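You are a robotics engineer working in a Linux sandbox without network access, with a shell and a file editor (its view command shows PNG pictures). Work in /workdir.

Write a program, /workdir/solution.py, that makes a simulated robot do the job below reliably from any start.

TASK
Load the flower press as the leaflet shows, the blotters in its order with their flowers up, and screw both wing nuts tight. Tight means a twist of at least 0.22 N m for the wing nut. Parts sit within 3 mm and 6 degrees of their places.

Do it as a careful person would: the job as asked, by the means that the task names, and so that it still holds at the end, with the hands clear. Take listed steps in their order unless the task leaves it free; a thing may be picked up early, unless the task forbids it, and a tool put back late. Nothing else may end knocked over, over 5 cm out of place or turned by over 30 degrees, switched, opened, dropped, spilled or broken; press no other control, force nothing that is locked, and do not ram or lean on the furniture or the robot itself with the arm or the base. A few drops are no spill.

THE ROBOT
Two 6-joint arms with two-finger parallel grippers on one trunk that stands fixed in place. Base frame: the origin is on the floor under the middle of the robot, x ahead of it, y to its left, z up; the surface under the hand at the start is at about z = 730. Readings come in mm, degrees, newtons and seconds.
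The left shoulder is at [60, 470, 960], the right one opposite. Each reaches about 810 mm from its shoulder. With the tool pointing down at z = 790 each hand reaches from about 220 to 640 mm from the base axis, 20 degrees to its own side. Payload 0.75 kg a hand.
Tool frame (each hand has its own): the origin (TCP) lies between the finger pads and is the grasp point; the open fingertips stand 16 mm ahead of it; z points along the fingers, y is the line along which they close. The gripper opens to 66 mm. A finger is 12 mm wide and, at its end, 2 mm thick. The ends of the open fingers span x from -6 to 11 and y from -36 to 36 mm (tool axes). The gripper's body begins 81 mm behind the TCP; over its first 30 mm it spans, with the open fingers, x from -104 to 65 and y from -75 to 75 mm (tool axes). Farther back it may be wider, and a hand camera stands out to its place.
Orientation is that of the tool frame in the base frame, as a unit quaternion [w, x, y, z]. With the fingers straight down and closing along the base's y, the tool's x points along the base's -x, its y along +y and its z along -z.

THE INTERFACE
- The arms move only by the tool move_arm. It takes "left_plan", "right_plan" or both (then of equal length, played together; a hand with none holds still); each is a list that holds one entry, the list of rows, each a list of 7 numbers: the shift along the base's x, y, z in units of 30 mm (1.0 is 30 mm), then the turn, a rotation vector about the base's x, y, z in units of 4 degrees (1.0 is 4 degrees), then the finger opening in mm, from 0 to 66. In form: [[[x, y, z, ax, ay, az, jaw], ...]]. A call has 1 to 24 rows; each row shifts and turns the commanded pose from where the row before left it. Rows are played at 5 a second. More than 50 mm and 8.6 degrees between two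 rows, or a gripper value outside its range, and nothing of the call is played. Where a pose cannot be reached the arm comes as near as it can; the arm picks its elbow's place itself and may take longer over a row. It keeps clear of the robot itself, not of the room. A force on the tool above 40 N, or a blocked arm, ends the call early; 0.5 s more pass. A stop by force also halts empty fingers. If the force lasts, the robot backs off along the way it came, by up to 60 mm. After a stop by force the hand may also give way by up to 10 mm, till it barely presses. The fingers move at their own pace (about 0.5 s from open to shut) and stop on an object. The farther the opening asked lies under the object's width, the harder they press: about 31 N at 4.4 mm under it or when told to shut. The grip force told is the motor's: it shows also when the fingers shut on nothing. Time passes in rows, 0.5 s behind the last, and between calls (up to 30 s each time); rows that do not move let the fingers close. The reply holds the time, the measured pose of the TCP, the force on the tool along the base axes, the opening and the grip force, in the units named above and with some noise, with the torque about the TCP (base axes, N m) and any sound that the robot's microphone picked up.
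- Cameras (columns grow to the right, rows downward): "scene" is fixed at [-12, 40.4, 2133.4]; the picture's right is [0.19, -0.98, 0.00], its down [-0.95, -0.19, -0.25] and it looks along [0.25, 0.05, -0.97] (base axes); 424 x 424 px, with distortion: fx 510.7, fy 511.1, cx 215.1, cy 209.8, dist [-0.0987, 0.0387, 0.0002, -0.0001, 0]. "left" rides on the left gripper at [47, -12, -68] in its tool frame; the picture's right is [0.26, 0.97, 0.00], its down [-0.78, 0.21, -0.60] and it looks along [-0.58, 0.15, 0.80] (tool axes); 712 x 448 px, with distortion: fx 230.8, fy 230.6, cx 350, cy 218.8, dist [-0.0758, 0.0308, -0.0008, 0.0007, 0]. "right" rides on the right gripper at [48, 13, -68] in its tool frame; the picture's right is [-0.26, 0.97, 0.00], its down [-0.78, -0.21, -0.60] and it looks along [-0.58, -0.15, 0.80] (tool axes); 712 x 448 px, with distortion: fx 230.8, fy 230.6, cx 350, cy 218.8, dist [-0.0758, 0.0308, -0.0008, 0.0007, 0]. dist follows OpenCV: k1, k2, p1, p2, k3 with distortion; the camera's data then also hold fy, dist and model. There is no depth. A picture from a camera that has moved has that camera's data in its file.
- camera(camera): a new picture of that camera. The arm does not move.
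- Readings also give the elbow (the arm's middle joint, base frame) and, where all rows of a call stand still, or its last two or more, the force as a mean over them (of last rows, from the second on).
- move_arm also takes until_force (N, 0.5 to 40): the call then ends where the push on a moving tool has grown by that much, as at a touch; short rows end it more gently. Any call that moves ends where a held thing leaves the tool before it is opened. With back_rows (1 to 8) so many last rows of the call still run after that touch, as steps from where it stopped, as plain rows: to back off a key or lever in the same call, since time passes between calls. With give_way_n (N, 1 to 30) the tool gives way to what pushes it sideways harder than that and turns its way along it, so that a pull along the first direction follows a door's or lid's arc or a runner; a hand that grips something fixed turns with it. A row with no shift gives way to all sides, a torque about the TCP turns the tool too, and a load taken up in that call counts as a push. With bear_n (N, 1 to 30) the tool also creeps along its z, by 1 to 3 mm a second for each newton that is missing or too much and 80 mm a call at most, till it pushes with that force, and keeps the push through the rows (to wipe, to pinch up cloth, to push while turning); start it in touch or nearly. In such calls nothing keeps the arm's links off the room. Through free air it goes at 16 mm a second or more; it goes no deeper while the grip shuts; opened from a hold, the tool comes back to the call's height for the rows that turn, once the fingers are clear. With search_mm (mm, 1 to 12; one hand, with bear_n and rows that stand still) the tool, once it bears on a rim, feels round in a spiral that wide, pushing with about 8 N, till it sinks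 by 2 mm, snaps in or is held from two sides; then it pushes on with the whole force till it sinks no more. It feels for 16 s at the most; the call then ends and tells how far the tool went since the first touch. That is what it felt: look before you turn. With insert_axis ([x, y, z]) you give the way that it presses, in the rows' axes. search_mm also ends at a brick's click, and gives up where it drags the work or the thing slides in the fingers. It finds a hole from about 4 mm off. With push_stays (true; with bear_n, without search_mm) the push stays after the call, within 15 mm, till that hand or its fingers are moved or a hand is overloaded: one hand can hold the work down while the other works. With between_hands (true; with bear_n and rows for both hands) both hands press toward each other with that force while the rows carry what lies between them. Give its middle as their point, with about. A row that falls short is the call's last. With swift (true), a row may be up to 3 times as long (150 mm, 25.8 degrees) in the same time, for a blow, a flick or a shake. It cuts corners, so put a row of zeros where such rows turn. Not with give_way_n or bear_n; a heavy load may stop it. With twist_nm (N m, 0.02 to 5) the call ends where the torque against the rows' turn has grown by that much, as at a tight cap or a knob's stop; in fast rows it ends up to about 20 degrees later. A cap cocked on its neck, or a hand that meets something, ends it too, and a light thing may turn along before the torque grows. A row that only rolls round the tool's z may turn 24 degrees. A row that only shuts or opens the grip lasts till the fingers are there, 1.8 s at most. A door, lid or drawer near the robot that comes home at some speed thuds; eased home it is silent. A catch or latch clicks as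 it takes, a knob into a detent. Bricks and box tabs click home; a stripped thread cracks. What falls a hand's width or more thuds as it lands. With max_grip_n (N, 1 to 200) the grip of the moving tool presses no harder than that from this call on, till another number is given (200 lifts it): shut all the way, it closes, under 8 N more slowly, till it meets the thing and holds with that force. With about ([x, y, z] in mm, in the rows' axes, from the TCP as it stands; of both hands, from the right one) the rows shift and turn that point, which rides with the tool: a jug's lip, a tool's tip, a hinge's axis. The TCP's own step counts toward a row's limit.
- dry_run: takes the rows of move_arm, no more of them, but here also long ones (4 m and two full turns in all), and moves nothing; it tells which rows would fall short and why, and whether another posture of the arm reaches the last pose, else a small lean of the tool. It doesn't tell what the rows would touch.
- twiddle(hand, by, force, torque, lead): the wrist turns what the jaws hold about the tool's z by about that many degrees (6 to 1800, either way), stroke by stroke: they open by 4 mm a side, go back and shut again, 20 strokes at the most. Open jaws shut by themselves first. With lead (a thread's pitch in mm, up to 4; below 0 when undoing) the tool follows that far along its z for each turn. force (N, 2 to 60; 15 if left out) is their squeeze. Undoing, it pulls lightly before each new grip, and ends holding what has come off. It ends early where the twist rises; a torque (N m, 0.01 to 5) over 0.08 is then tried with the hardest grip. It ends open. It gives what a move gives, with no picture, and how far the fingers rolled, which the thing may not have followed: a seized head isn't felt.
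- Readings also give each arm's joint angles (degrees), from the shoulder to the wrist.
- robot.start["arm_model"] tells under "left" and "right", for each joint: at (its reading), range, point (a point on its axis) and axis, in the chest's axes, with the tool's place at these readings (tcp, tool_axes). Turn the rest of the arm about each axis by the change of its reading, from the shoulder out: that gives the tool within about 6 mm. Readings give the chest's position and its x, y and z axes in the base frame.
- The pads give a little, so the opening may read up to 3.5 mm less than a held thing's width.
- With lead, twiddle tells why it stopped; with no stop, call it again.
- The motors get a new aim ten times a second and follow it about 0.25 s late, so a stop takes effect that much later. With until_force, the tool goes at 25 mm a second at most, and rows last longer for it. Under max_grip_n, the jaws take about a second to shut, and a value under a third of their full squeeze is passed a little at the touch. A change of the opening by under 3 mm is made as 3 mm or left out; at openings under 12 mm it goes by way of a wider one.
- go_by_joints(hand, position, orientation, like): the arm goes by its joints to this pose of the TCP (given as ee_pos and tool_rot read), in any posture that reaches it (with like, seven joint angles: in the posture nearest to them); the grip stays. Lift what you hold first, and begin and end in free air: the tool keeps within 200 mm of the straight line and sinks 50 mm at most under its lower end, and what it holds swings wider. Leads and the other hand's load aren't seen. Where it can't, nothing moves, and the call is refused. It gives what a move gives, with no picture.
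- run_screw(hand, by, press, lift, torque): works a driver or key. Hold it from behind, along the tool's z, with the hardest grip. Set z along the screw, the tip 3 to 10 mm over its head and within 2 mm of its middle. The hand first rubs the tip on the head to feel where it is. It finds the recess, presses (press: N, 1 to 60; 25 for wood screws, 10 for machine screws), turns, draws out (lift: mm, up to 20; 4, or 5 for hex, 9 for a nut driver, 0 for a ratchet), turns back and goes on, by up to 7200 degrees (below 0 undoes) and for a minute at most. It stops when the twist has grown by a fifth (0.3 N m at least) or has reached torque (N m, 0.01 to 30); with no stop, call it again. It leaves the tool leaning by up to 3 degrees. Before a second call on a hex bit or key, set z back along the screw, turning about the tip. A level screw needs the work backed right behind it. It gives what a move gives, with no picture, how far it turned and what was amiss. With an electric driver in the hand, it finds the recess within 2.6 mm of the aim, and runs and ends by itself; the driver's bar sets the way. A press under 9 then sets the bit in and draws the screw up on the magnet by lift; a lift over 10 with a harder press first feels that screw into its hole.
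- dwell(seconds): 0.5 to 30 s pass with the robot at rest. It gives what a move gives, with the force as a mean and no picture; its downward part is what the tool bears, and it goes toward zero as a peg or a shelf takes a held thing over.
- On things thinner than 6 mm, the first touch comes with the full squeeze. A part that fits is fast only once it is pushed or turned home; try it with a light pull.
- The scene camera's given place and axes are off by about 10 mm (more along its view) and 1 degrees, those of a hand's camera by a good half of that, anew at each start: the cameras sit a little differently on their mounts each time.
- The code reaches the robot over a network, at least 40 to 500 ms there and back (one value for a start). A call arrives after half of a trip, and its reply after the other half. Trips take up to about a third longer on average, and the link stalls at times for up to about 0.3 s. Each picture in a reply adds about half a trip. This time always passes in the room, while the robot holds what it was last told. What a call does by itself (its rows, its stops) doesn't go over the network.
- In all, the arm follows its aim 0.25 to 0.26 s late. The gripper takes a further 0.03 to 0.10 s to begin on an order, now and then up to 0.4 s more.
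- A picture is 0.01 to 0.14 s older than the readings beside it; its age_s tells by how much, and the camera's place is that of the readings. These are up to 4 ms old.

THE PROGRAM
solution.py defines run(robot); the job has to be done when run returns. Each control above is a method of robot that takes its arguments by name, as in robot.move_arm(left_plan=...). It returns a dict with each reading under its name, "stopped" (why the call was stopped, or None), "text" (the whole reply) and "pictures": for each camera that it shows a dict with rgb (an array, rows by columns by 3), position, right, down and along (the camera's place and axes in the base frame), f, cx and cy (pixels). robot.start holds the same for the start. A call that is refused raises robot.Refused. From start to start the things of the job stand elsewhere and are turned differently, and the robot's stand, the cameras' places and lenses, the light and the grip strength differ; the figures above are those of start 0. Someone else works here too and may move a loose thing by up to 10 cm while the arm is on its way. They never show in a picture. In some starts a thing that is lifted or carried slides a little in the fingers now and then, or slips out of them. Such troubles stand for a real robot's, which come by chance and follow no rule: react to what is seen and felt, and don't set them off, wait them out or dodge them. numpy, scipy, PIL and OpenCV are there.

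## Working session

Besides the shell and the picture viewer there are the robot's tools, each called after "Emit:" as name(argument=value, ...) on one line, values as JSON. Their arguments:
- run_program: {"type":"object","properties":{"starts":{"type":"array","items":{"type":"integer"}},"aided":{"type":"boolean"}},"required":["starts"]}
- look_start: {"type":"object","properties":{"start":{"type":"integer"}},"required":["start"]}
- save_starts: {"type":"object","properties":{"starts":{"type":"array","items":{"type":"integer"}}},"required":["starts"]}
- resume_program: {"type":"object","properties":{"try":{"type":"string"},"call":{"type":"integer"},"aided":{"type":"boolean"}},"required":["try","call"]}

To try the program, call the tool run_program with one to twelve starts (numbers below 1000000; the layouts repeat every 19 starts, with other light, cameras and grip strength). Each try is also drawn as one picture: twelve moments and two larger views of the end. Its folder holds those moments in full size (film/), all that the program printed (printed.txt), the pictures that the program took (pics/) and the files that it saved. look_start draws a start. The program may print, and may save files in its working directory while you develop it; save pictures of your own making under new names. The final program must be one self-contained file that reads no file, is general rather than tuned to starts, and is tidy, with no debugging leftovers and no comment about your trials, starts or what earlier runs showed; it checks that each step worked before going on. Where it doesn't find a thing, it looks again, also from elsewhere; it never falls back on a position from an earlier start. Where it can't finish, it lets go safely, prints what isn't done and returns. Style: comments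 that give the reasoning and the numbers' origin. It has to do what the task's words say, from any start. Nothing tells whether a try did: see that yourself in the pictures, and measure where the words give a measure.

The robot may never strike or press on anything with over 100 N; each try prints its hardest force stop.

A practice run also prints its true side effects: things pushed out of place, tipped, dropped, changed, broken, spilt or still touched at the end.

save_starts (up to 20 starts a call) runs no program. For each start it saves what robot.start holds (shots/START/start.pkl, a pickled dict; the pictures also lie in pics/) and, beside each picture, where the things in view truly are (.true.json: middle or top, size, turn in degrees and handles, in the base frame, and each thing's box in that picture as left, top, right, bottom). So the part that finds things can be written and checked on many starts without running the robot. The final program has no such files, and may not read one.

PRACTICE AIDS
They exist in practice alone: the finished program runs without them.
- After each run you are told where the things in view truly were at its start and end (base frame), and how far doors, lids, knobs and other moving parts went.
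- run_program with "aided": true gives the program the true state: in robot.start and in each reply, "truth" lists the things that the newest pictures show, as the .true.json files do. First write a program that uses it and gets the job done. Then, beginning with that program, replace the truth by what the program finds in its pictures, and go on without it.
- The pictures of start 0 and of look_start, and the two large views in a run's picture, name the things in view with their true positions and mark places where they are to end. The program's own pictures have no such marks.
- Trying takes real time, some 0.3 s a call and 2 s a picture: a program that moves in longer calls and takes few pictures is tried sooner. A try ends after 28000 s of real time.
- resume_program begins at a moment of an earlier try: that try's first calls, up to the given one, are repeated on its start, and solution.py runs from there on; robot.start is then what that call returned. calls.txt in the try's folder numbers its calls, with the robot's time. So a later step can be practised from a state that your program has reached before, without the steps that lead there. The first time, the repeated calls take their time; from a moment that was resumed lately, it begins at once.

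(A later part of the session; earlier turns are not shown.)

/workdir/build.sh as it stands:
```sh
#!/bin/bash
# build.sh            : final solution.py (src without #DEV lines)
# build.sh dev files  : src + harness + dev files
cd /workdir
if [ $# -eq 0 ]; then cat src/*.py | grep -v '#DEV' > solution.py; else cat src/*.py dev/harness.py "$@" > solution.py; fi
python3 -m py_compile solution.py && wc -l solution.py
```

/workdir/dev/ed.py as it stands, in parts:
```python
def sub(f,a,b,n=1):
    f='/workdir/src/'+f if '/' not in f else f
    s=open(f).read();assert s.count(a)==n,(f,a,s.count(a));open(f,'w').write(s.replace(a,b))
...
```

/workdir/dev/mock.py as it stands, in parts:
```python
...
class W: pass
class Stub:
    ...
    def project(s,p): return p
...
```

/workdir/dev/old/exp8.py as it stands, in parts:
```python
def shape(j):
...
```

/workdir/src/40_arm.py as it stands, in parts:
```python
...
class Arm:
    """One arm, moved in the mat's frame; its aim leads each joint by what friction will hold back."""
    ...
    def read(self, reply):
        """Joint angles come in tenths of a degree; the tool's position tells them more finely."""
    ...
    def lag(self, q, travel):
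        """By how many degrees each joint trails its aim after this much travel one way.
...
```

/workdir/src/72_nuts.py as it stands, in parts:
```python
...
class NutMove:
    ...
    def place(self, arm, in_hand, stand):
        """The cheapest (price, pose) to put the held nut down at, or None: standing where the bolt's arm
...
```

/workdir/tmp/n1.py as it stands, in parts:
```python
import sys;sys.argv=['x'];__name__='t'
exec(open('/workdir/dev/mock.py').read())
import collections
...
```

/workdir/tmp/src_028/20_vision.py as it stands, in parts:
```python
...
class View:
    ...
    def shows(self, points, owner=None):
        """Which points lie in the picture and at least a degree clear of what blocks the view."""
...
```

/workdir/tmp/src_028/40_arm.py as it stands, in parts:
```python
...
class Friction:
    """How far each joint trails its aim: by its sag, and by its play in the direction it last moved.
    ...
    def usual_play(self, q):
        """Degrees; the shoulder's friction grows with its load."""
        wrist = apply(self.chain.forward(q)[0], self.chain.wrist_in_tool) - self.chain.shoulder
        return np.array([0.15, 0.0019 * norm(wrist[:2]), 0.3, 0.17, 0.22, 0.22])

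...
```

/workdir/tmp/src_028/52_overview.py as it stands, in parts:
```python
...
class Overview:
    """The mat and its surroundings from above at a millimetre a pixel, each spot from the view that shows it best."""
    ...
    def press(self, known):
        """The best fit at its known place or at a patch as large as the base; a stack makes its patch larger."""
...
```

```bash
cd /workdir; cat dev/mock.py dev/harness.py dev/main.py dev/lg.sh dev/lib.py dev/ed.py
```

```text
"""Kinematic mock: tests planners and flow with perfect sight.  python3 dev/mock.py [-v] layouts..."""
exec(open('/workdir/dev/lib.py').read())
import copy,traceback
VERB='-v' in sys.argv;LOG=[]
def note(*a):
    LOG.append(' '.join(map(str,a)))
    if VERB: print(*a)
def keep(*a): pass
NUTFIT=pickle.load(open('/workdir/tmp/nuts.pkl','rb'))
class W: pass
class Stub:
    locked=True;dbg=(0,0,0)
    def add_screen(s,*a): pass
    def project(s,p): return p
    def sample(s,p): return p
class Mock:
    class Refused(Exception): pass
    def __init__(s,L,seed):
        s.rng=r=np.random.default_rng(seed);s.start=shot(L);tr=truth(L);s.t=0;s.calls=0;s.pics=0;s.bad={}
        m=np.array([t for t in tr if 'craft' in t['name']][0]['centre'],float);m[2]=739;s.base=pose(np.eye(3),-m)
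        s.A={}
        for h in HANDS:
            a=s.A[h]=W();a.ch=Chain(s.start,h);a.cmd=pose(DOWN,s.start[h+'_ee_pos']);a.q=a.ch.inverse(a.cmd);a.off=r.normal(0,1,6)*[1,1,1,2.5,1.5,1.5];a.open=66;a.held=None;a.tz=0
        s.press=Press(pose(np.eye(3),[20,0,0]));s.parts=[];s.top=BASE_TOP
        for t in tr:
            p=np.array(t['centre'])-m;k={'corrugated card':'card','press top board':'top board'}.get(t['name'],t['name'])
            if k in THICKNESS: s.parts.append(Sheet(k,pose(np.eye(3),[*p[:2],10])))
            elif k=='washer': s.parts.append(Washer(pose(np.eye(3),[*p[:2],8])))
            elif k=='wing nut':
                R=nut_attitude(t['yaw']-90,90 if t['tilt']<30 else 0,0 if t['tilt']<30 else r.choice([-16,0,16]))
                if at_rim(p):
                    for key,T in NUTFIT.items():
                        if key[0]%19==L and T is not None and norm((apply(T,NUT_MIDDLE)-p)[:2])<12: R=T[:3,:3]
                n=Nut(pose(R,p-R@NUT_MIDDLE));c=apply(n.T,np.vstack(n.solids));n.T=shifted(n.T,-(c[:,2]-floor_at(c,-2)).min()*EZ);s.parts.append(n)
        if L==10: s.parts.append(Nut(pose(rot(EZ*40),[200-m[0],159-m[1],-9])))
        assert len(s.parts)==12,len(s.parts)
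        s.bars=[(np.array([x,y+d]),np.array([16,5])) for x in (-124.5,-41.5,41.5,124.5) for y in (-280,280) for d in (-45,45)]+[(np.array([-105,y]),np.array([5,17])) for y in (-115,115)]
    def tool(s,a): return s.base@a.ch.forward(a.q+a.off)[0]
    def reply(s,stopped=None):
        r={'stopped':stopped,'text':'','time':s.t};s.calls+=1
        for h,a in s.A.items():
            q=np.zeros(7);q[a.ch.used]=a.q;r.update({h+'_joint angles':q,h+'_ee_pos':a.ch.forward(a.q)[0][:3,3],h+'_opening':a.open,h+'_ft_torque':[0,0,a.tz+.05],h+'_contact_force':0})
        return r
    def flag(s,k,v):
        if v<0 and v<s.bad.get(k,(0,))[0]: s.bad[k]=(round(float(v),1),s.calls,LOG[-1][:30] if LOG else '')
    def go(s,a,h):
        aim=a.ch.inverse(a.cmd);s.flag('reach',604-a.ch.stretch(a.cmd));s.flag('joint',min((aim-a.ch.limits[:,0]).min(),(a.ch.limits[:,1]-aim).min()));s.flag('jump',40-abs(aim-a.q).max());s.flag('singular',aim[4]-5)
        play=Friction(a.ch).usual_play(aim);q=aim-np.clip(aim-a.q,-play,play);a.q=np.r_[a.q[:5],q[5]] if hasattr(a.held,'end') else q;T=s.tool(a);P=s.press
        s.flag('platform',clearance(a.cmd,a.open,[PLATFORM]));s.flag('leaflet',0 if before_leaflet(T,a.open) else -1)
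        if T[2,3]<200:
            ob=[apply(P.T,box_corners(BASE_HALF,0,BASE_TOP-1))]+[P.bolt(e,0)+box_corners((2,2),0,70) for e in ENDS]+[apply(P.T,box_corners(SHEET_HALF-2,0,s.top-1))]
            s.flag('press',clearance(T,a.open,ob));s.flag('floor',lowest(T)-floor_at(T[:3,3],5)+12)
        o=s.A['left' if h=='right' else 'right'];s.flag('other',norm(s.tool(o)[:3,3]-T[:3,3])-230)
        p=a.held
        if p is P: P.T=T@a.ih;P.T=pose(rot(EZ*heading(P.T[:3,0])),P.place*[1,1,0]);s.follow()
        elif p is not None and hasattr(p,'end'):
            yaw=heading((T@a.ih)[:3,0]);p.deg+=wrap(heading(p.T[:3,0])-yaw);a.tz=max(0,p.deg-5.3*360)*.012
            p.T=pose(rot(EZ*yaw),P.bolt(p.end,max(59,64.3-p.deg/360)))
        elif p is not None:
            p.T=T@a.ih
            if isinstance(p,Nut):
                for e in ENDS:
                    if norm(p.place-P.bolt(e))<3 and p.place[2]<68.9: p.end=e;p.deg=0
    def follow(s):
        for p in s.parts:
            if hasattr(p,'end'): p.T=pose(p.T[:3,:3],s.press.bolt(p.end,p.place[2]))
    def jaw(s,a,j):
        T=s.tool(a)
        if j>0:
            p=a.held;a.held=None;a.open=j;a.tz=0
            if p is None or p is s.press or hasattr(p,'end'): return
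            if covers(s.press.T,BASE_HALF,p.place):
                s.flag('drop',14-(p.place[2]-s.top));s.parts.remove(p);s.top+=getattr(p,'thick',0)
            else:
                c=apply(p.T,np.vstack(p.solids));s.flag('drop',2-c[:,2].min())
                if isinstance(p,Nut) and p.T[2,2]>.85: p.T=pose(rot(EZ*heading(p.T[:3,0])),p.place*[1,1,0])
        elif a.held is None:
            near=[p for p in s.parts if (abs(apply(inv(p.T),T[:3,3]))<abs(p.extent()).max(0)+16).all()]
            if near: a.held=near[0];a.open=12.4 if hasattr(a.held,'end') else s.width
            elif covers(s.press.T,SHEET_HALF,T[:3,3]): a.held=s.press;a.open=52
            else: a.open=0;return
            a.ih=inv(T)@a.held.T
    def move_arm(s,left_plan=None,right_plan=None,twist_nm=None,**o):
        h='left' if left_plan else 'right';a=s.A[h];rows=(left_plan or right_plan)[0];assert 1<=len(rows)<=24;s.t+=.8;t0=a.tz
        for r in rows:
            st=np.r_[np.array(r[:3])*30,np.array(r[3:6])*4];s.t+=.2
            roll=norm(st[:3])<1e-9 and norm(np.cross(unit(st[3:]),a.cmd[:3,2]))<1e-3
            assert norm(st[:3])<=50 and norm(st[3:])<=(24 if roll else 8.6) and 0<=r[6]<=66,st
            a.cmd=moved(a.cmd,st);s.go(a,h);s.jaw(a,r[6])
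            if twist_nm and a.tz-t0>twist_nm: a.cmd=a.ch.forward(a.q)[0];return s.reply('torque')
        return s.reply()
    def go_by_joints(s,hand,position,orientation,like):
        a=s.A[hand];a.cmd=pose(from_quaternion(orientation),position);s.t+=1.1;return s.reply()
    def dry_run(s,**k): return {'text':''}
def _look(arm,picture=None):
    arm.robot.pics+=1;arm.robot.t+=.5
    if arm.held: arm.held.T=arm.tool@arm.held.in_hand
    return Stub()
Arm.look=_look;Arm.still_snapshot=lambda a:0
def _cal(arm,pictures):
    arm.base=arm.robot.base;arm.calibration.offsets=arm.robot.A[arm.hand].off;arm.calibrated=True;return []
Arm.calibrate=_cal
def fresh(p):
    n=Sheet(p.kind,p.T) if isinstance(p,Sheet) else type(p)(p.T);n.seen=n.expected=50;return n
def _stock(b,views):
    M=b.robot;top=b.press.top if b.press else BASE_TOP;b.press=Press(M.press.T);b.press.top=top
    b.loose=[fresh(p) for p in M.parts if not isinstance(p,Nut)];b.nut_places=[apply(p.T,NUT_MIDDLE) for p in M.parts if isinstance(p,Nut) and not hasattr(p,'end')]
    o=b.overview=Overview.__new__(Overview);o.points=G=level_grid(o.HALF,1,10);t=covers(M.press.T,BASE_HALF+3,G)
    for c,h in M.bars: t|=(abs(G[...,:2]-c)<h).all(-1)
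    for p in b.nut_places: t|=np.linalg.norm(G[...,:2]-p[:2],axis=-1)<17
    o.elbow_room=cv2.distanceTransform(np.uint8(~t&(abs(G[...,:2])<MAT_HALF-7).all(-1)),cv2.DIST_L2,5)
Bench.take_stock=_stock
def refit(views,body,reaches,cov):
    body.seen=0;body.expected=50
    c=[p for p in M.parts+[M.press] if type(p) is type(body) and norm(p.place-body.place)<12]
    if c: body.T=c[0].T;body.seen=50
    elif body.place[2]>50: body.seen=50
Nut.see=lambda s,v:refit(v,s,0,0)
def recognise_nut(views,place):
    assert len(views)==2,len(views)
    return next((fresh(p) for p in M.parts if isinstance(p,Nut) and norm(p.place-place)<30),None)
read_leaflet=lambda v:['white blotter','pink blotter','blue blotter']
def sheet_kind(f): return M.lastkind
sheet_kind.dbg=0
_pick=Bench.pick
def pick(b,arm,part,grip): M.width=grip.width;M.lastkind=part.kind;_pick(b,arm,part,grip)
Bench.pick=pick
if __name__=='__main__':
  for n in [int(a) for a in sys.argv[1:] if a.isdigit()]:
    M=Mock(n%19,n);LOG.clear();t0=time.time()
    try: run(M)
    except Exception: traceback.print_exc()
    nuts=[(round(p.deg-5.3*360)) for p in M.parts if hasattr(p,'end')]
    print(n,'L%d'%(n%19),'left',len(M.parts),nuts,'sim %.0fs calls %d pics %d cpu %.0fs'%(M.t,M.calls,M.pics,time.time()-t0),M.bad,[l[:75] for l in LOG if l.startswith(('TROUBLE','move nut','slide'))],flush=True)


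# ======== dev harness (not part of the final program)
import pickle as _pk, time as _tm, traceback as _tb, io as _io
np.set_printoptions(suppress=True,linewidth=200,precision=2)
class Proxy:
    def __init__(s,robot,n=0):
        s.r=robot;s.start=robot.start;s.Refused=robot.Refused;s.log=[];s.n=n;s.truth=robot.start.get('truth');s.t=0
    def __getattr__(s,name):
        if name.startswith('__'): raise AttributeError(name)
        f=getattr(s.r,name)
        def call(**k):
            r=f(**k);s.n+=1
            if isinstance(r,dict):
                s.t=r.get('time',s.t)
                for c,p in (r.get('pictures') or {}).items(): p['n']=s.n;p['cam']=c
                if r.get('truth'): s.truth=r['truth']
                s.log.append((name,k,{a:({c:{x:y for x,y in p.items() if x!='rgb'} for c,p in b.items()} if a=='pictures' else b) for a,b in r.items()}))
                extra=[l for l in r.get('text','').split('\n') if l and not l.startswith(('left_','right_','time:','chest')) and 'joints allow' not in l]
                if extra and name!='camera' and name!='dry_run': print('  [%d %s] %s'%(s.n,name,' | '.join(extra)[:400]))
            else: s.log.append((name,k,r))
            return r
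        return call
    def save(s):
        _pk.dump(dict(start={k:v for k,v in s.start.items()},log=s.log),open('log.pkl','wb'))
class _P(_pk.Pickler):
    def persistent_id(s,o):
        if isinstance(o,Proxy): return 'robot'
        if isinstance(o,type) and globals().get(o.__name__) is o: return 'cls:'+o.__name__
        for n in ('RIM','GRID'):
            if o is globals()[n]: return 'cls:'+n
def dump_state(o,fn):
    with open(fn,'wb') as f: _P(f).dump(o)
def load_state(fn,robot):
    class U(_pk.Unpickler):
        def persistent_load(s,p): return robot if p=='robot' else globals()[p[4:]]
    return U(open(fn,'rb')).load()
_OUT=[None,None]
def note(*a):
    if _OUT[0] is None: return print(*a)
    print('%d'%_OUT[1].n,*a,file=_OUT[0],flush=True)


# ======== dev runner
import sys as _sys, copy as _copy, os as _os
_KEPT=[]
_vinit=View.__init__
def _vi(s,picture):
    _vinit(s,picture);s.n=picture.get('n',0);s.cam=picture.get('cam')
View.__init__=_vi
def keep(name,views,*bodies):
    _KEPT.append((_OUT[1].n,name,[(v.n,v.T.copy(),[(bodies.index(o) if any(o is b for b in bodies) else None,n,t) for o,n,t in v.screens]) for v in views],
                  [(type(b).__name__,getattr(b,'kind',None),b.T.copy(),getattr(b,'in_hand',None) is not None) for b in bodies]))
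_persist=Bench.persist
_STEP=[0]
def _p(bench,step,*details):
    R=_OUT[1];note('=====',_STEP[0],step.__name__,details,'t=%.0f'%R.t)
    out=_persist(bench,step,*details);_STEP[0]+=1
    ov=bench.overview;light=Overview.__new__(Overview);light.elbow_room=ov.elbow_room.astype(np.float16);bench.overview=light
    if step is read_order: bench._order=out
    bench._next=_STEP[0];bench._n=R.n
    dump_state(bench,'s%02d.pkl'%_STEP[0]);bench.overview=ov
    return out
Bench.persist=_p
_run=run
def _resumed(robot,fn):
    bench=load_state(fn,robot);robot.n=bench._n;_STEP[0]=bench._next
    try:
        for step in plan_steps(bench._order)[bench._next-1:globals().get('LAST_STEP')]: bench.persist(*step[1:])
    except Trouble as t: print('Stopped because',t)
    if 'afterwards' in globals(): afterwards(bench)
    bench.free_hands()
    for arm in bench.arms: bench.park(arm)
def run(robot):
    robot=Proxy(robot);_OUT[:]=[open('out.txt','w'),robot];so=_sys.stdout;_sys.stdout=_OUT[0];t0=_tm.process_time()
    try:
        if 'RESUME' in globals(): _resumed(robot,RESUME)
        else: _run(robot)
    except Exception: _tb.print_exc(file=_OUT[0])
    note('END t=%.0f cpu=%.0f'%(robot.t,_tm.process_time()-t0))
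    robot.save();_pk.dump(_KEPT,open('kept.pkl','wb'));_sys.stdout=so;_OUT[0].close()
    L=open('out.txt').read().split('\n')
    print(' / '.join(l[:70] for l in L if 'TROUBLE' in l or l.startswith('Stopped') or 'Error' in l or ' END ' in l)[:500])
#!/bin/bash
# lg.sh run_dir from to [grep -v pattern]
awk -v a=$2 -v b=$3 '{n=$1; if($1 ~ /^\[/){n=substr($1,2)}; if(n+0>=a && n+0<=b) print}' runs/$1/out.txt | sed 's/  */ /g; s/np.float64//g; s/array//g; s/, dtype=float32//g' | grep -v "${4:-^$}" | cut -c1-${5:-170}
import sys,json,glob,pickle,time,os
for _f in sorted(glob.glob('/workdir/src/*.py')): exec(compile(open(_f).read(),_f,'exec'))
np.set_printoptions(suppress=True,linewidth=200,precision=2)
def loadpic(f):
    p=json.load(open(f.replace('.png','.json')));p['rgb']=cv2.imread(f)[:,:,::-1].copy();return p
def load(f): return View(loadpic(f))
def shot(i): return pickle.load(open(f'/workdir/shots/{i}/start.pkl','rb'))
def truth(i,cam='scene'): return json.load(open(glob.glob(f'/workdir/shots/{i}/pics/*{cam}*.true.json')[0]))['things']
def draw(view,bodies,scale=2,reach=3):
    im=cv2.resize((255*np.clip(view.rgb[:,:,::-1]/255.,0,1)**.8).astype(np.uint8),None,fx=scale,fy=scale,interpolation=cv2.INTER_CUBIC)
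    def dot(u,c): cv2.circle(im,tuple(((u+.5)*scale-.5).round().astype(int).tolist()),1,c,-1)
    for b in bodies:
        E=b.edges(apply(inv(b.T),view.eye))
        if not E: continue
        P=apply(b.T,np.vstack([e[1] for e in E]));P=P[view.shows(P,b)]
        for u in view.project(P): dot(u,(0,0,255))
        (pts,px,n),_=match_edges(view,b,reach)
        if len(pts):
            e=abs(((view.project(apply(b.T,pts))-px)*n).sum(1))
            for u in view.project(apply(b.T,pts))[e<1]: dot(u,(255,255,0))
    return im
def crop(v,P,w=22,N=330,marks=None):
    c=v.T[:3,3];z=unit(P-c);x=unit(np.cross(z,EZ));y=np.cross(z,x)
    g=(np.arange(N)+.5)/N*2*w-w
    W=P+x*g[None,:,None]+y*g[:,None,None]
    im=cv2.remap(np.clip(v.rgb[:,:,::-1],0,255).astype(np.uint8),v.project(W).astype(np.float32),None,cv2.INTER_CUBIC)
    if marks is not None:
        for m in marks:
            d=m-c;d=d/(d@z)*norm(P-c);cv2.circle(im,(int((d@x+w)/2/w*N),int((d@y+w)/2/w*N)),1,(0,0,255),-1)
    return im
def sheet(ims,cols,fn):
    ims=list(ims)
    while len(ims)%cols: ims.append(np.zeros_like(ims[0]))
    cv2.imwrite(fn,np.vstack([np.hstack(ims[r:r+cols]) for r in range(0,len(ims),cols)]))
exec(open('/workdir/dev/harness.py').read())
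class Replay:
    """Plays back a logged try; tolerant of a different number of moves between pictures."""
    class Refused(Exception): pass
    def __init__(s,d,at=0):
        D=pickle.load(open(d+'/log.pkl','rb'));s.start=D['start'];s.log=D['log'];s.i=at;s.last=s.start;s.n=at
        s.files=[f for f in sorted(glob.glob(d+'/pics/*.png')) if not os.path.basename(f).startswith('000_')]
        cams=[i for i,e in enumerate(s.log) if e[0]=='camera'];s.files=dict(zip(cams,s.files[-len(cams):] if cams else []))
    def picture(s,i):
        c=s.log[i][1]['camera'];p=dict(s.log[i][2]['pictures'][c]);p['rgb']=cv2.imread(s.files[i])[:,:,::-1].copy();return p
    def camera(s,camera):
        while s.log[s.i][0]!='camera': s.i+=1
        assert s.log[s.i][1]['camera']==camera,(s.i,camera);s.i+=1;s.n=s.i
        return {'pictures':{camera:s.picture(s.i-1)}}
    def __getattr__(s,name):
        if name.startswith('__'): raise AttributeError(name)
        def call(**k):
            if s.i<len(s.log) and s.log[s.i][0]!='camera': s.last=s.log[s.i][2];s.i+=1;s.n=s.i
            return s.last
        return call
def looks(d,arms=None,R=None,first=0):
    """yield (call number, arm, view) for each hand picture of a try, calibrating as the program does"""
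    R=R or Replay(d)
    if arms is None: arms=load_state(d+'/s00_begin.pkl',R).arms
    arms={a.hand:a for a in arms}
    for i,(name,k,r) in enumerate(R.log):
        if name!='camera':
            if isinstance(r,dict) and 'left_opening' in r:
                for a in arms.values(): a.read(r)
        elif k['camera'] in arms and i>=first:
            a=arms[k['camera']];yield i+1,a,R.picture(i)
def show(v,b,w=26,N=300,at=None,label='',dots=True):
    E=b.edges(apply(inv(b.T),v.eye));P=apply(b.T,np.vstack([e[1] for e in E]))
    im=crop(v,apply(b.T,[0,0,10 if getattr(b,'kind','')=='wing nut' else 0]) if at is None else at,w,N,P if dots else None)
    cv2.putText(im,label,(4,14),0,.5,(255,255,255),1);return im
def kept(d):
    """[(call, name, views, bodies)] of a try, built lazily"""
    return pickle.load(open('/workdir/runs/%s/kept.pkl'%d,'rb'))
_PF={}
def picfile(d,n):
    if d not in _PF:
        log=pickle.load(open('/workdir/runs/%s/log.pkl'%d,'rb'))['log']
        first=int(open('/workdir/runs/%s/out.txt'%d).readline().split()[0])
        cams=[i+1+first for i,e in enumerate(log) if e[0]=='camera']
        fs=sorted(glob.glob('/workdir/runs/%s/pics/*.png'%d),key=lambda f:int(os.path.basename(f).split('_')[0]))
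        _PF[d]=dict(zip(cams,fs[-len(cams):]))
    return _PF[d][n]
def revive(d,e):
    n,name,vs,bs=e;bodies=[];views=[]
    for t,k,T,held in bs:
        b=Sheet(k,T) if t=='Sheet' else globals()[t](T)
        if held: b.in_hand=np.eye(4)
        bodies.append(b)
    for vn,T,sc in vs:
        if vn==0: continue
        v=load(picfile(d,vn));v.T=T;v.screens=[(None if o is None else bodies[o],a,t) for o,a,t in sc];views.append(v)
    return views,bodies
def kshow(d,ns,w=26,N=250,cols=5,dots=True,fn='/workdir/tmp/a.png'):
    ims=[]
    for e in kept(d):
        if e[0] in ns:
            vs,bs=revive(d,e)
            for v in vs:
                if not bs: continue
                b=bs[0];at=apply(b.T,[0,0,10 if getattr(b,'kind','')=='wing nut' else 0])
                im=crop(v,at,w,N)
                if dots:
                    c=v.eye;z=unit(at-c);x=unit(np.cross(z,EZ));y=np.cross(z,x)
                    E=b.edges(apply(inv(b.T),v.eye));P=apply(b.T,np.vstack([q[1] for q in E]));vis=v.shows(P,b)
                    (pts,px,nn),_=match_edges(v,b,2);good=apply(b.T,pts[abs(((v.project(apply(b.T,pts))-px)*nn).sum(1))<1]) if len(pts) else []
                    for Q,col in ((P[~vis],(128,128,128)),(P[vis],(0,0,255)),(good,(255,255,0))):
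                        for m in Q:
                            dd=m-c;dd=dd/(dd@z)*norm(at-c);cv2.circle(im,(int((dd@x+w)/2/w*N),int((dd@y+w)/2/w*N)),1,col,-1)
                cv2.putText(im,'%d %s'%(e[0],e[1]),(4,14),0,.5,(255,255,255),1);ims.append(im)
    sheet(ims,cols,fn)
def joint_log(d):
    """per arm: list of dict(n, aims (rows x 6), q0, q, F, T, stopped, opening)"""
    D=pickle.load(open('/workdir/runs/%s/log.pkl'%d,'rb'));st=D['start'];out={}
    for h in HANDS:
        ch=Chain(st,h);cmd=pose(DOWN,st[h+'_ee_pos']);L=out[h]=[]
        def rd(r):
            q=np.array(r[h+'_joint angles'],float)[ch.used];T,J=ch.forward(q);J=J[:3]
            return q+J.T@np.linalg.solve(J@J.T+4*np.eye(3),r[h+'_ee_pos']-T[:3,3])
        q=rd(st);ok=False
        for n,(name,k,r) in enumerate(D['log'],1):
            if name=='go_by_joints' and k['hand']==h:
                cmd=pose(from_quaternion(k['orientation']),k['position']);ok=True;aims=[ch.inverse(cmd)]
            elif name=='move_arm' and h+'_plan' in k:
                aims=[];prev=ch.inverse(cmd)
                for row in k[h+'_plan'][0]:
                    cmd=moved(cmd,np.r_[np.array(row[:3])*30,np.array(row[3:6])*4]);aims.append(cmd)
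                aims=[prev]+[ch.inverse(c) for c in aims[-3:]]
            else: continue
            q1=rd(r)
            L.append(dict(n=n,name=name,aims=np.array(aims),rows=len(k.get(h+'_plan',[[]])[0]),q0=q,q=q1,F=np.array(r[h+'_contact_force']),Tq=np.array(r[h+'_ft_torque']),ok=ok and not r['stopped'],opening=r[h+'_opening'],ch=ch));q=q1
            if r['stopped']: cmd=ch.forward(q)[0];ok=False
    return out
def sub(f,a,b,n=1):
    f='/workdir/src/'+f if '/' not in f else f
    s=open(f).read();assert s.count(a)==n,(f,a,s.count(a));open(f,'w').write(s.replace(a,b))
def between(f,a,b,new):
    f='/workdir/src/'+f if '/' not in f else f
    s=open(f).read();i=s.index(a);j=s.index(b,i) if b else len(s);open(f,'w').write(s[:i]+new+s[j:])
```

```bash
cd /workdir; python3 - <<'E'
exec(open('dev/ed.py').read())
f='/workdir/dev/mock.py'
sub(f,"play=Friction(a.ch).usual_play(aim);q=aim-np.clip(aim-a.q,-play,play);","""la=W();la.chain=a.ch;sag=Arm.lag(la,aim,np.zeros(6));play=Arm.lag(la,aim,np.ones(6))-sag;aim=aim-sag;q=aim-np.clip(aim-a.q,-play,play);""")
sub(f,"    def project(s,p): return p\n","    def project(s,p): return p\n    def shows(s,p,o=None): return np.ones(np.shape(p)[:-1],bool)\n")
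sub(f,"o=b.overview=Overview.__new__(Overview);","b.press_home=M.press.T if b.press_home is None else b.press_home;o=b.overview=Overview.__new__(Overview);o.views=[Stub()];")
sub(f,"    elif body.place[2]>50: body.seen=50","    elif body.place[2]>50: body.seen=50")
E
(python3 dev/mock.py 0 11 2 > tmp/m1.txt 2>&1 &) ; python3 dev/mock.py 15 7 10 > tmp/m2.txt 2>&1; sleep 20; cat tmp/m1.txt tmp/m2.txt
```

```text
0 L0 left 2 [44, 35] sim 985s calls 452 pics 193 cpu 69s {} ['move nut stand right 21 9.5 lean 44', 'move nut stand left 12 9.5 lean 38']
11 L11 left 2 [33, 45] sim 1141s calls 516 pics 223 cpu 100s {'press': (-8.1, 508, '  press [-8.1  27.99] -28.0 50')} ['slide left [ 0.  21.9 62.7] [-28.  28.   0.   0.   0. -28.]', 'move nut lay left 9 9.5 lean 40', 'move nut stand left 24 9.5 lean 36', 'move nut lay left 4 9.5 lean 0', 'move nut stand left 27 9.5 lean 36', 'slide left [ 0.  21.9 62.7] [ 28.1  -27.99   0.     0.     0.    27.99]']
2 L2 left 2 [42, 35] sim 1093s calls 489 pics 209 cpu 86s {} ['move nut lay right 14 8.7 lean 36', 'move nut stand right 17 9.5 lean 46', 'move nut lay right 19 9.5 lean 32', 'move nut stand left 26 9.5 lean 44']
15 L15 left 2 [43, 30] sim 1141s calls 513 pics 223 cpu 107s {'press': (-8.1, 185, '  press [20.  0.] 0.0 50 50 Tr')} ['slide left [ 0.  21.9 62.7] [-28.  28.   0.   0.   0. -28.]', 'move nut lay left 1 9.5 lean 16', 'move nut stand left 22 9.5 lean 42', 'move nut lay left 13 8.7 lean 20', 'move nut stand left 29 9.5 lean 40', 'slide left [ 0.  21.9 62.7] [ 28.12 -28.     0.     0.     0.    27.99]']
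7 L7 left 2 [44, 33] sim 982s calls 454 pics 193 cpu 63s {'floor': (-1.9, 193, '  held [ 0. -0. -0. -0.  0. -0')} ['move nut stand left 8 9.5 lean 40', 'move nut stand left 26 9.5 lean 21']
10 L10 left 2 [35, 43] sim 1026s calls 460 pics 193 cpu 66s {'floor': (-8.7, 231, '  at grip [ 0.16  0.03 -0.03  ')} ['move nut stand left 18 9.5 lean 36', 'move nut stand left 5 9.5 lean 35']
```

```bash
cd /workdir; ./build.sh dev/main.py; cp -r src tmp/src_029
```

```text
2317 solution.py
```

Emit:
run_program(starts=[53,48,43,51])

```text
start 53: the program ran to its end; ended at 571 s after 333 calls; force stops 0; side effects: none; picture: runs/029_start53/film.png
truly, at the start (base frame, mm): corrugated card middle [356.0, 360.0, 751.0], turned -90.0 degrees; white blotter middle [439.0, -200.0, 751.0], turned -90.0 degrees; corrugated card middle [522.0, 360.0, 751.0], turned -90.0 degrees; pink blotter middle [605.0, -200.0, 751.0], turned -90.0 degrees; corrugated card middle [356.0, -200.0, 751.0], turned -90.0 degrees; blue blotter middle [439.0, 360.0, 751.0], turned -90.0 degrees; corrugated card middle [605.0, 360.0, 751.0], turned -90.0 degrees; press top board middle [522.0, -200.0, 755.0], turned -90.0 degrees; washer middle [375.0, 195.0, 748.0], turned -90.0 degrees; washer middle [375.0, -35.0, 748.0], turned -90.0 degrees; wing nut middle [421.0, 160.0, 746.0], turned 132.0 degrees; wing nut middle [600.0, 234.0, 746.0], turned 75.0 degrees; press base middle [500.0, 80.0, 774.0], turned -90.0 degrees; green craft board middle [480.0, 80.0, 739.0], turned -90.0 degrees
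truly, at the end (base frame, mm): corrugated card middle [356.0, 360.0, 751.0], turned -90.0 degrees; white blotter middle [501.0, 80.0, 763.0], turned -90.0 degrees; corrugated card middle [499.0, 80.0, 759.0], turned -90.0 degrees; pink blotter middle [605.0, -200.0, 751.0], turned -90.0 degrees; corrugated card middle [356.0, -200.0, 751.0], turned -90.0 degrees; blue blotter middle [439.0, 360.0, 751.0], turned -90.0 degrees; corrugated card middle [501.0, 81.0, 766.0], turned -90.0 degrees; press top board middle [522.0, -200.0, 755.0], turned -90.0 degrees; washer middle [375.0, 195.0, 748.0], turned -90.0 degrees; washer middle [375.0, -35.0, 748.0], turned -90.0 degrees; wing nut middle [423.0, 159.0, 746.0], turned 132.0 degrees; wing nut middle [601.0, 236.0, 746.0], turned 75.0 degrees; teal painting shirt middle [572.0, -679.0, 762.0], its own corners (two of the hem, then the upper outer ends) [[651.0, -675.0, 731.0], [579.0, -683.0, 731.0], [523.0, -581.0, 731.0], [627.0, -756.0, 731.0]], the middle of its top edge [488.0, -657.0, 735.0], 20% lying open
146 TROUBLE the pink blotter isn't where it was / 182 TROUBLE the pink blotter isn't where it was / 220 TROUBLE the pink blotter isn't where it was / 256 TROUBLE the pink blotter isn't where it was / 293 TROUBLE the pink blotter isn't where it was / 330 TROUBLE the pink blotter isn't where it was / Stopped because the pink blotter isn't where it was. Not done: laying  / 333 END t=571 cpu=90

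start 48: the program ran to its end; ended at 1567 s after 1022 calls; force stops 0; side effects: none; picture: runs/029_start48/film.png
truly, at the start (base frame, mm): corrugated card middle [256.0, 310.0, 751.0], turned -90.0 degrees; white blotter middle [339.0, -250.0, 751.0], turned -90.0 degrees; corrugated card middle [422.0, 310.0, 751.0], turned -90.0 degrees; pink blotter middle [505.0, -250.0, 751.0], turned -90.0 degrees; corrugated card middle [256.0, -250.0, 751.0], turned -90.0 degrees; blue blotter middle [339.0, 310.0, 751.0], turned -90.0 degrees; corrugated card middle [505.0, 310.0, 751.0], turned -90.0 degrees; press top board middle [422.0, -250.0, 755.0], turned -90.0 degrees; washer middle [275.0, 145.0, 748.0], turned -90.0 degrees; washer middle [275.0, -85.0, 748.0], turned -90.0 degrees; wing nut middle [213.0, 96.0, 746.0], turned 148.0 degrees; wing nut middle [200.0, 159.0, 740.0], turned 60.0 degrees; press base middle [400.0, 30.0, 774.0], turned -90.0 degrees; green craft board middle [380.0, 30.0, 739.0], turned -90.0 degrees
truly, at the end (base frame, mm): corrugated card middle [391.0, 28.0, 781.0], turned -95.0 degrees; white blotter middle [391.0, 26.0, 763.0], turned -95.0 degrees; corrugated card middle [391.0, 28.0, 759.0], turned -95.0 degrees; pink blotter middle [391.0, 28.0, 770.0], turned -95.0 degrees; corrugated card middle [392.0, 28.0, 774.0], turned -95.0 degrees; blue blotter middle [391.0, 27.0, 778.0], turned -95.0 degrees; corrugated card middle [391.0, 28.0, 766.0], turned -95.0 degrees; press top board middle [391.0, 26.0, 789.0], turned -95.0 degrees; washer middle [397.0, 103.0, 797.0], turned -49.0 degrees; washer middle [384.0, -49.0, 797.0], turned -131.0 degrees; wing nut middle [397.0, 102.0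, 808.0], turned 140.0 degrees; wing nut middle [385.0, -49.0, 808.0], turned -129.0 degrees; teal painting shirt middle [472.0, -729.0, 762.0], its own corners (two of the hem, then the upper outer ends) [[551.0, -725.0, 731.0], [479.0, -733.0, 731.0], [423.0, -631.0, 731.0], [527.0, -806.0, 731.0]], the middle of its top edge [388.0, -707.0, 735.0], 20% lying open
154 TROUBLE the pink blotter isn't on top of the stack / 840 TROUBLE the press isn't where it was / 876 TROUBLE the press isn't where it was / 912 TROUBLE the press isn't where it was / 948 TROUBLE the press isn't where it was / 984 TROUBLE the press isn't where it was / 1018 TROUBLE the press isn't where it was / Stopped because the press isn't where it was. Not done: checking that  / 1022 END t=1567 cpu=155

start 43: the program ran to its end; ended at 1293 s after 1006 calls; force stops 0; side effects: none; picture: runs/029_start43/film.png
truly, at the start (base frame, mm): corrugated card middle [306.0, 310.0, 751.0], turned -90.0 degrees; white blotter middle [389.0, -250.0, 751.0], turned -90.0 degrees; corrugated card middle [472.0, 310.0, 751.0], turned -90.0 degrees; pink blotter middle [555.0, -250.0, 751.0], turned -90.0 degrees; corrugated card middle [306.0, -250.0, 751.0], turned -90.0 degrees; blue blotter middle [389.0, 310.0, 751.0], turned -90.0 degrees; corrugated card middle [555.0, 310.0, 751.0], turned -90.0 degrees; press top board middle [472.0, -250.0, 755.0], turned -90.0 degrees; washer middle [325.0, 145.0, 748.0], turned -90.0 degrees; washer middle [325.0, -85.0, 748.0], turned -90.0 degrees; wing nut middle [563.0, -25.0, 746.0], turned -77.0 degrees; wing nut middle [592.0, -107.0, 746.0], turned 38.0 degrees; press base middle [450.0, 30.0, 774.0], turned -90.0 degrees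; green craft board middle [430.0, 30.0, 739.0], turned -90.0 degrees
truly, at the end (base frame, mm): corrugated card middle [439.0, 33.0, 781.0], turned -98.0 degrees; white blotter middle [440.0, 32.0, 763.0], turned -98.0 degrees; corrugated card middle [440.0, 31.0, 759.0], turned -98.0 degrees; pink blotter middle [439.0, 33.0, 770.0], turned -98.0 degrees; corrugated card middle [439.0, 33.0, 774.0], turned -98.0 degrees; blue blotter middle [439.0, 32.0, 778.0], turned -98.0 degrees; corrugated card middle [440.0, 33.0, 766.0], turned -98.0 degrees; press top board middle [439.0, 32.0, 789.0], turned -98.0 degrees; washer middle [450.0, 107.0, 797.0], turned -48.0 degrees; washer middle [429.0, -43.0, 797.0], turned -142.0 degrees; wing nut middle [429.0, -44.0, 808.0], turned -142.0 degrees; wing nut middle [451.0, 106.0, 808.0], turned -49.0 degrees; teal painting shirt middle [522.0, -729.0, 762.0], its own corners (two of the hem, then the upper outer ends) [[601.0, -725.0, 731.0], [529.0, -733.0, 731.0], [473.0, -631.0, 731.0], [577.0, -806.0, 731.0]], the middle of its top edge [438.0, -707.0, 735.0], 20% lying open
713 TROUBLE the fingers missed the wing nut's hub / 1006 END t=1292 cpu=129

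start 51: the program ran to its end; ended at 1306 s after 934 calls; force stops 0; side effects: none; picture: runs/029_start51/film.png
truly, at the start (base frame, mm): corrugated card middle [306.0, 310.0, 751.0], turned -90.0 degrees; white blotter middle [389.0, -250.0, 751.0], turned -90.0 degrees; corrugated card middle [472.0, 310.0, 751.0], turned -90.0 degrees; pink blotter middle [555.0, -250.0, 751.0], turned -90.0 degrees; corrugated card middle [306.0, -250.0, 751.0], turned -90.0 degrees; blue blotter middle [389.0, 310.0, 751.0], turned -90.0 degrees; corrugated card middle [555.0, 310.0, 751.0], turned -90.0 degrees; press top board middle [472.0, -250.0, 755.0], turned -90.0 degrees; washer middle [325.0, 145.0, 748.0], turned -90.0 degrees; washer middle [325.0, -85.0, 748.0], turned -90.0 degrees; wing nut middle [554.0, 105.0, 746.0], turned 88.0 degrees; wing nut middle [255.0, 113.0, 740.0], turned 90.0 degrees; press base middle [450.0, 30.0, 774.0], turned -90.0 degrees; green craft board middle [430.0, 30.0, 739.0], turned -90.0 degrees
truly, at the end (base frame, mm): corrugated card middle [445.0, 21.0, 781.0], turned -106.0 degrees; white blotter middle [444.0, 20.0, 763.0], turned -106.0 degrees; corrugated card middle [444.0, 21.0, 759.0], turned -106.0 degrees; pink blotter middle [444.0, 21.0, 770.0], turned -106.0 degrees; corrugated card middle [444.0, 20.0, 774.0], turned -106.0 degrees; blue blotter middle [443.0, 21.0, 778.0], turned -106.0 degrees; corrugated card middle [444.0, 21.0, 766.0], turned -106.0 degrees; press top board middle [443.0, 21.0, 789.0], turned -106.0 degrees; washer middle [464.0, 94.0, 797.0], turned -55.0 degrees; washer middle [423.0, -52.0, 797.0], turned -145.0 degrees; wing nut middle [464.0,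 94.0, 808.0], turned 126.0 degrees; wing nut middle [423.0, -52.0, 808.0], turned 32.0 degrees; teal painting shirt middle [522.0, -729.0, 762.0], its own corners (two of the hem, then the upper outer ends) [[601.0, -725.0, 731.0], [529.0, -733.0, 731.0], [473.0, -631.0, 731.0], [577.0, -806.0, 731.0]], the middle of its top edge [438.0, -707.0, 735.0], 20% lying open
934 END t=1306 cpu=127
```

```bash
cd /workdir; dev/lg.sh 029_start53 135 260 'xxx' 220 | head -40; tail -3 runs/029_start53/printed.txt | cut -c1-300
```

```text
136 on top ['card'] ((0.0), ([187.24, 138.25, 82.82]))
136 ===== 4 load_sheet ('pink blotter', 3) t=218
136 take pink blotter right [ 124.84 -279.82 10.15] [ 0. -58.25 11.45] [ 0. 0.59 -0.81]
140 part [ 124.55 -280.04 9.73] [-0.03 0. ] 94 94 True
142 part [ 124.58 -278.91 9.61] [-0. 0.] 101 112 True
146 part [ 124.77 -278.83 9.58] [-0. 0.] 43 108 True
146 TROUBLE the pink blotter isn't where it was
173 brass [8.38 6.59 2.97 2.88 2.75]
173 stock [19.91 -0.04] [('ca', -125, -280, 10), ('ca', -125, 280, 10), ('bl', -41, 280, 10), ('to', 42, -280, 10), ('pi', 125, -280, 10), ('wa', -105, -115, 8), ('wa', -105, 115, 8)] [[116.0, 157.0, 7.0], [-54.0, 72.0, 
173 take pink blotter right [ 124.7 -279.81 10.28] [ 0. -58.25 11.45] [ 0. 0.59 -0.81]
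177 part [ 124.48 -280.16 9.66] [-0.03 0. ] 96 96 True
180 part [ 124.54 -278.98 9.71] [-0. 0.] 99 112 True
182 part [ 124.49 -279.41 9.89] [0. 0.] 42 108 True
182 TROUBLE the pink blotter isn't where it was
209 brass [8.26 6.07 2.86 2.85 2.78]
209 stock [19.86 0.03] [('ca', -125, -280, 10), ('ca', -125, 280, 11), ('bl', -42, 281, 10), ('to', 42, -280, 10), ('pi', 125, -280, 10), ('wa', -105, -115, 9), ('wa', -105, 115, 8)] [[117.0, 157.0, 7.0], [-54.0, 72.0, 7
209 take pink blotter right [ 124.76 -279.87 10.06] [ 0. -58.25 11.45] [ 0. 0.59 -0.81]
213 part [ 124.45 -280. 9.69] [-0.03 -0. ] 96 96 True
217 part [ 124.58 -279.02 9.71] [-0.01 0. ] 101 112 True
220 part [ 124.71 -278.84 9.61] [-0. 0.] 38 107 True
220 TROUBLE the pink blotter isn't where it was
247 brass [8.24 6.28 3.2 2.31 2.02]
247 stock [19.84 -0.09] [('ca', -125, -280, 10), ('ca', -125, 280, 11), ('bl', -41, 280, 11), ('to', 42, -280, 10), ('pi', 125, -280, 10), ('wa', -105, -114, 8), ('wa', -105, 115, 8)] [[116.0, 157.0, 7.0], [-54.0, 74.0, 
247 take pink blotter right [ 124.74 -279.81 10.27] [ 0. -58.25 11.45] [ 0. 0.59 -0.81]
251 part [ 124.51 -280.02 9.71] [-0.03 0. ] 94 94 True
253 part [ 124.6 -278.92 9.64] [-0. 0.] 98 112 True
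256 part [ 124.6 -279.1 9.73] [0. 0.] 41 108 True
256 TROUBLE the pink blotter isn't where it was
146 TROUBLE the pink blotter isn't where it was / 182 TROUBLE the pink blotter isn't where it was / 220 TROUBLE the pink blotter isn't where it was / 256 TROUBLE the pink blotter isn't where it was / 293 TROUBLE the pink blotter isn't where it was / 330 TROUBLE the pink blotter isn't where it was / 
```

```bash
cd /workdir; dev/lg.sh 029_start48 150 156 xxx 260; dev/lg.sh 029_start48 740 880 'xxx' 200 | head -70
```

```text
150 held [-0.01 -0.06 -0.28 -0.1 -0.16 0.07] 0.93 1 101 True
150 bottom 4.5977511131509505
154 on top ['white blotter'] ((0.6444444444444445), ([230.81, 231.72, 222.84]))
154 TROUBLE the pink blotter isn't on top of the stack
746 stroke 180 False 0.03 [1.0, 0.1, 5.9] tips 5.0
749 press [14.23 -3.86] -1.3 23 23 True
749 on bolt [0.23 0.45 1.46] -105 0.97 1
754 stroke 180 False 0.03 [0.6, 1.2, 5.5] tips 4.7
757 press [14.41 -3.98] -1.4 22 22 True
757 on bolt [0.26 0.31 0.92] 75 0.92 1
 [763 move_arm] stopped in row 6 (right hand): the torque grew by the amount asked; the commanded pose is now the measured one
763 stroke 75 True -0.18 [-0.4, -1.8, 1.8] tips 5.0
767 press [14.04 -4.72] -1.4 35 39 True
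767 on bolt [0.27 0.31 0.3 ] -1 0.87 1
768 ===== 16 screw_down (-1, True) t=1120
771 press [14. -4.64] -1.3 42 45 True
771 on bolt [0.16 0.16 0.37] -1 0.92 1
773 press [13.95 -4.76] -1.3 39 43 True
773 on bolt [0.31 0.34 0.18] -1 0.89 1
775 press [14.15 -4.7 ] -1.4 36 39 True
775 on bolt [0.23 0.39 0.11] -1 0.94 1
782 step 12 0.18 [-0.2, 0.2, 10.2] tips 4.6
784 step 7 0.21 [3.5, 4.1, 12.1] tips 4.5
786 step 1 0.26 [0.5, 0.6, 9.7] tips 4.5
788 step -5 0.26 [4.0, 4.2, 11.4] tips 4.5
790 step -11 0.30 [0.7, 1.8, 10.7] tips 4.5
792 step -16 0.35 [4.3, 4.4, 12.8] tips 4.5
794 step -22 0.47 [3.7, 3.5, 12.1] tips 4.4
797 press [14.25 -4.82] -2.4 67 73 True
797 on bolt [-0. 0.26 0.36] -36 0.85 1
798 ===== 17 screw_down (1, True) t=1155
802 press [14.26 -4.73] -2.5 71 73 True
802 on bolt [-0.03 -0.34 0.28] 92 0.82 1
804 press [14.23 -4.53] -2.5 71 73 True
804 on bolt [ 0.04 -0.42 0.09] 92 0.86 1
806 press [14.21 -4.61] -2.5 71 71 True
806 on bolt [ 0.13 -0.05 0.27] 91 0.87 1
814 step 18 0.13 [0.4, -0.8, 11.9] tips 1.9
816 step 12 0.17 [2.5, -3.0, 11.9] tips 1.9
818 step 6 0.22 [0.3, -0.2, 11.1] tips 1.8
820 step 0 0.23 [3.3, -3.7, 12.2] tips 1.8
822 step -5 0.30 [2.8, -4.0, 12.6] tips 1.7
824 step -11 0.33 [2.5, -4.5, 11.6] tips 1.7
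826 step -17 0.38 [2.7, -3.3, 12.8] tips 1.6
828 step -22 0.38 [0.2, -1.4, 10.1] tips 1.6
831 press [11.25 -3.17] -4.7 39 39 True
831 on bolt [ 0.09 -0.21 0.23] 50 0.85 1
832 ===== 18 screw_down (-1, True) t=1200
836 press [11.84 -3.25] -4.7 34 54 True
836 on bolt [-0.24 -0.03 0.31] -39 0.78 1
838 press [12.49 -3.36] -5.1 25 50 True
838 on bolt [-0.5 -0. 0.19] -39 0.76 1
840 press [11.78 -3.59] -4.6 12 34 True
840 TROUBLE the press isn't where it was
868 brass [2.69 2.66 2.65 2.64 2.63]
868 stock [11.49 -3.23] [] [[96.0, -425.0, -2.0], [-125.0, -229.0, 7.0], [-125.0, -329.0, 7.0], [-42.0, -330.0, 7.0], [41.0, -329.0, 7.0]]
872 press [11.93 -3.34] -4.8 33 52 True
872 on bolt [-0.34 -0.02 0.29] -39 0.79 1
874 press [12.04 -3.36] -4.8 27 50 True
874 on bolt [-0.35 0.01 0.28] -39 0.76 1
876 press [11.85 -3.48] -4.7 17 35 True
876 TROUBLE the press isn't where it was
```

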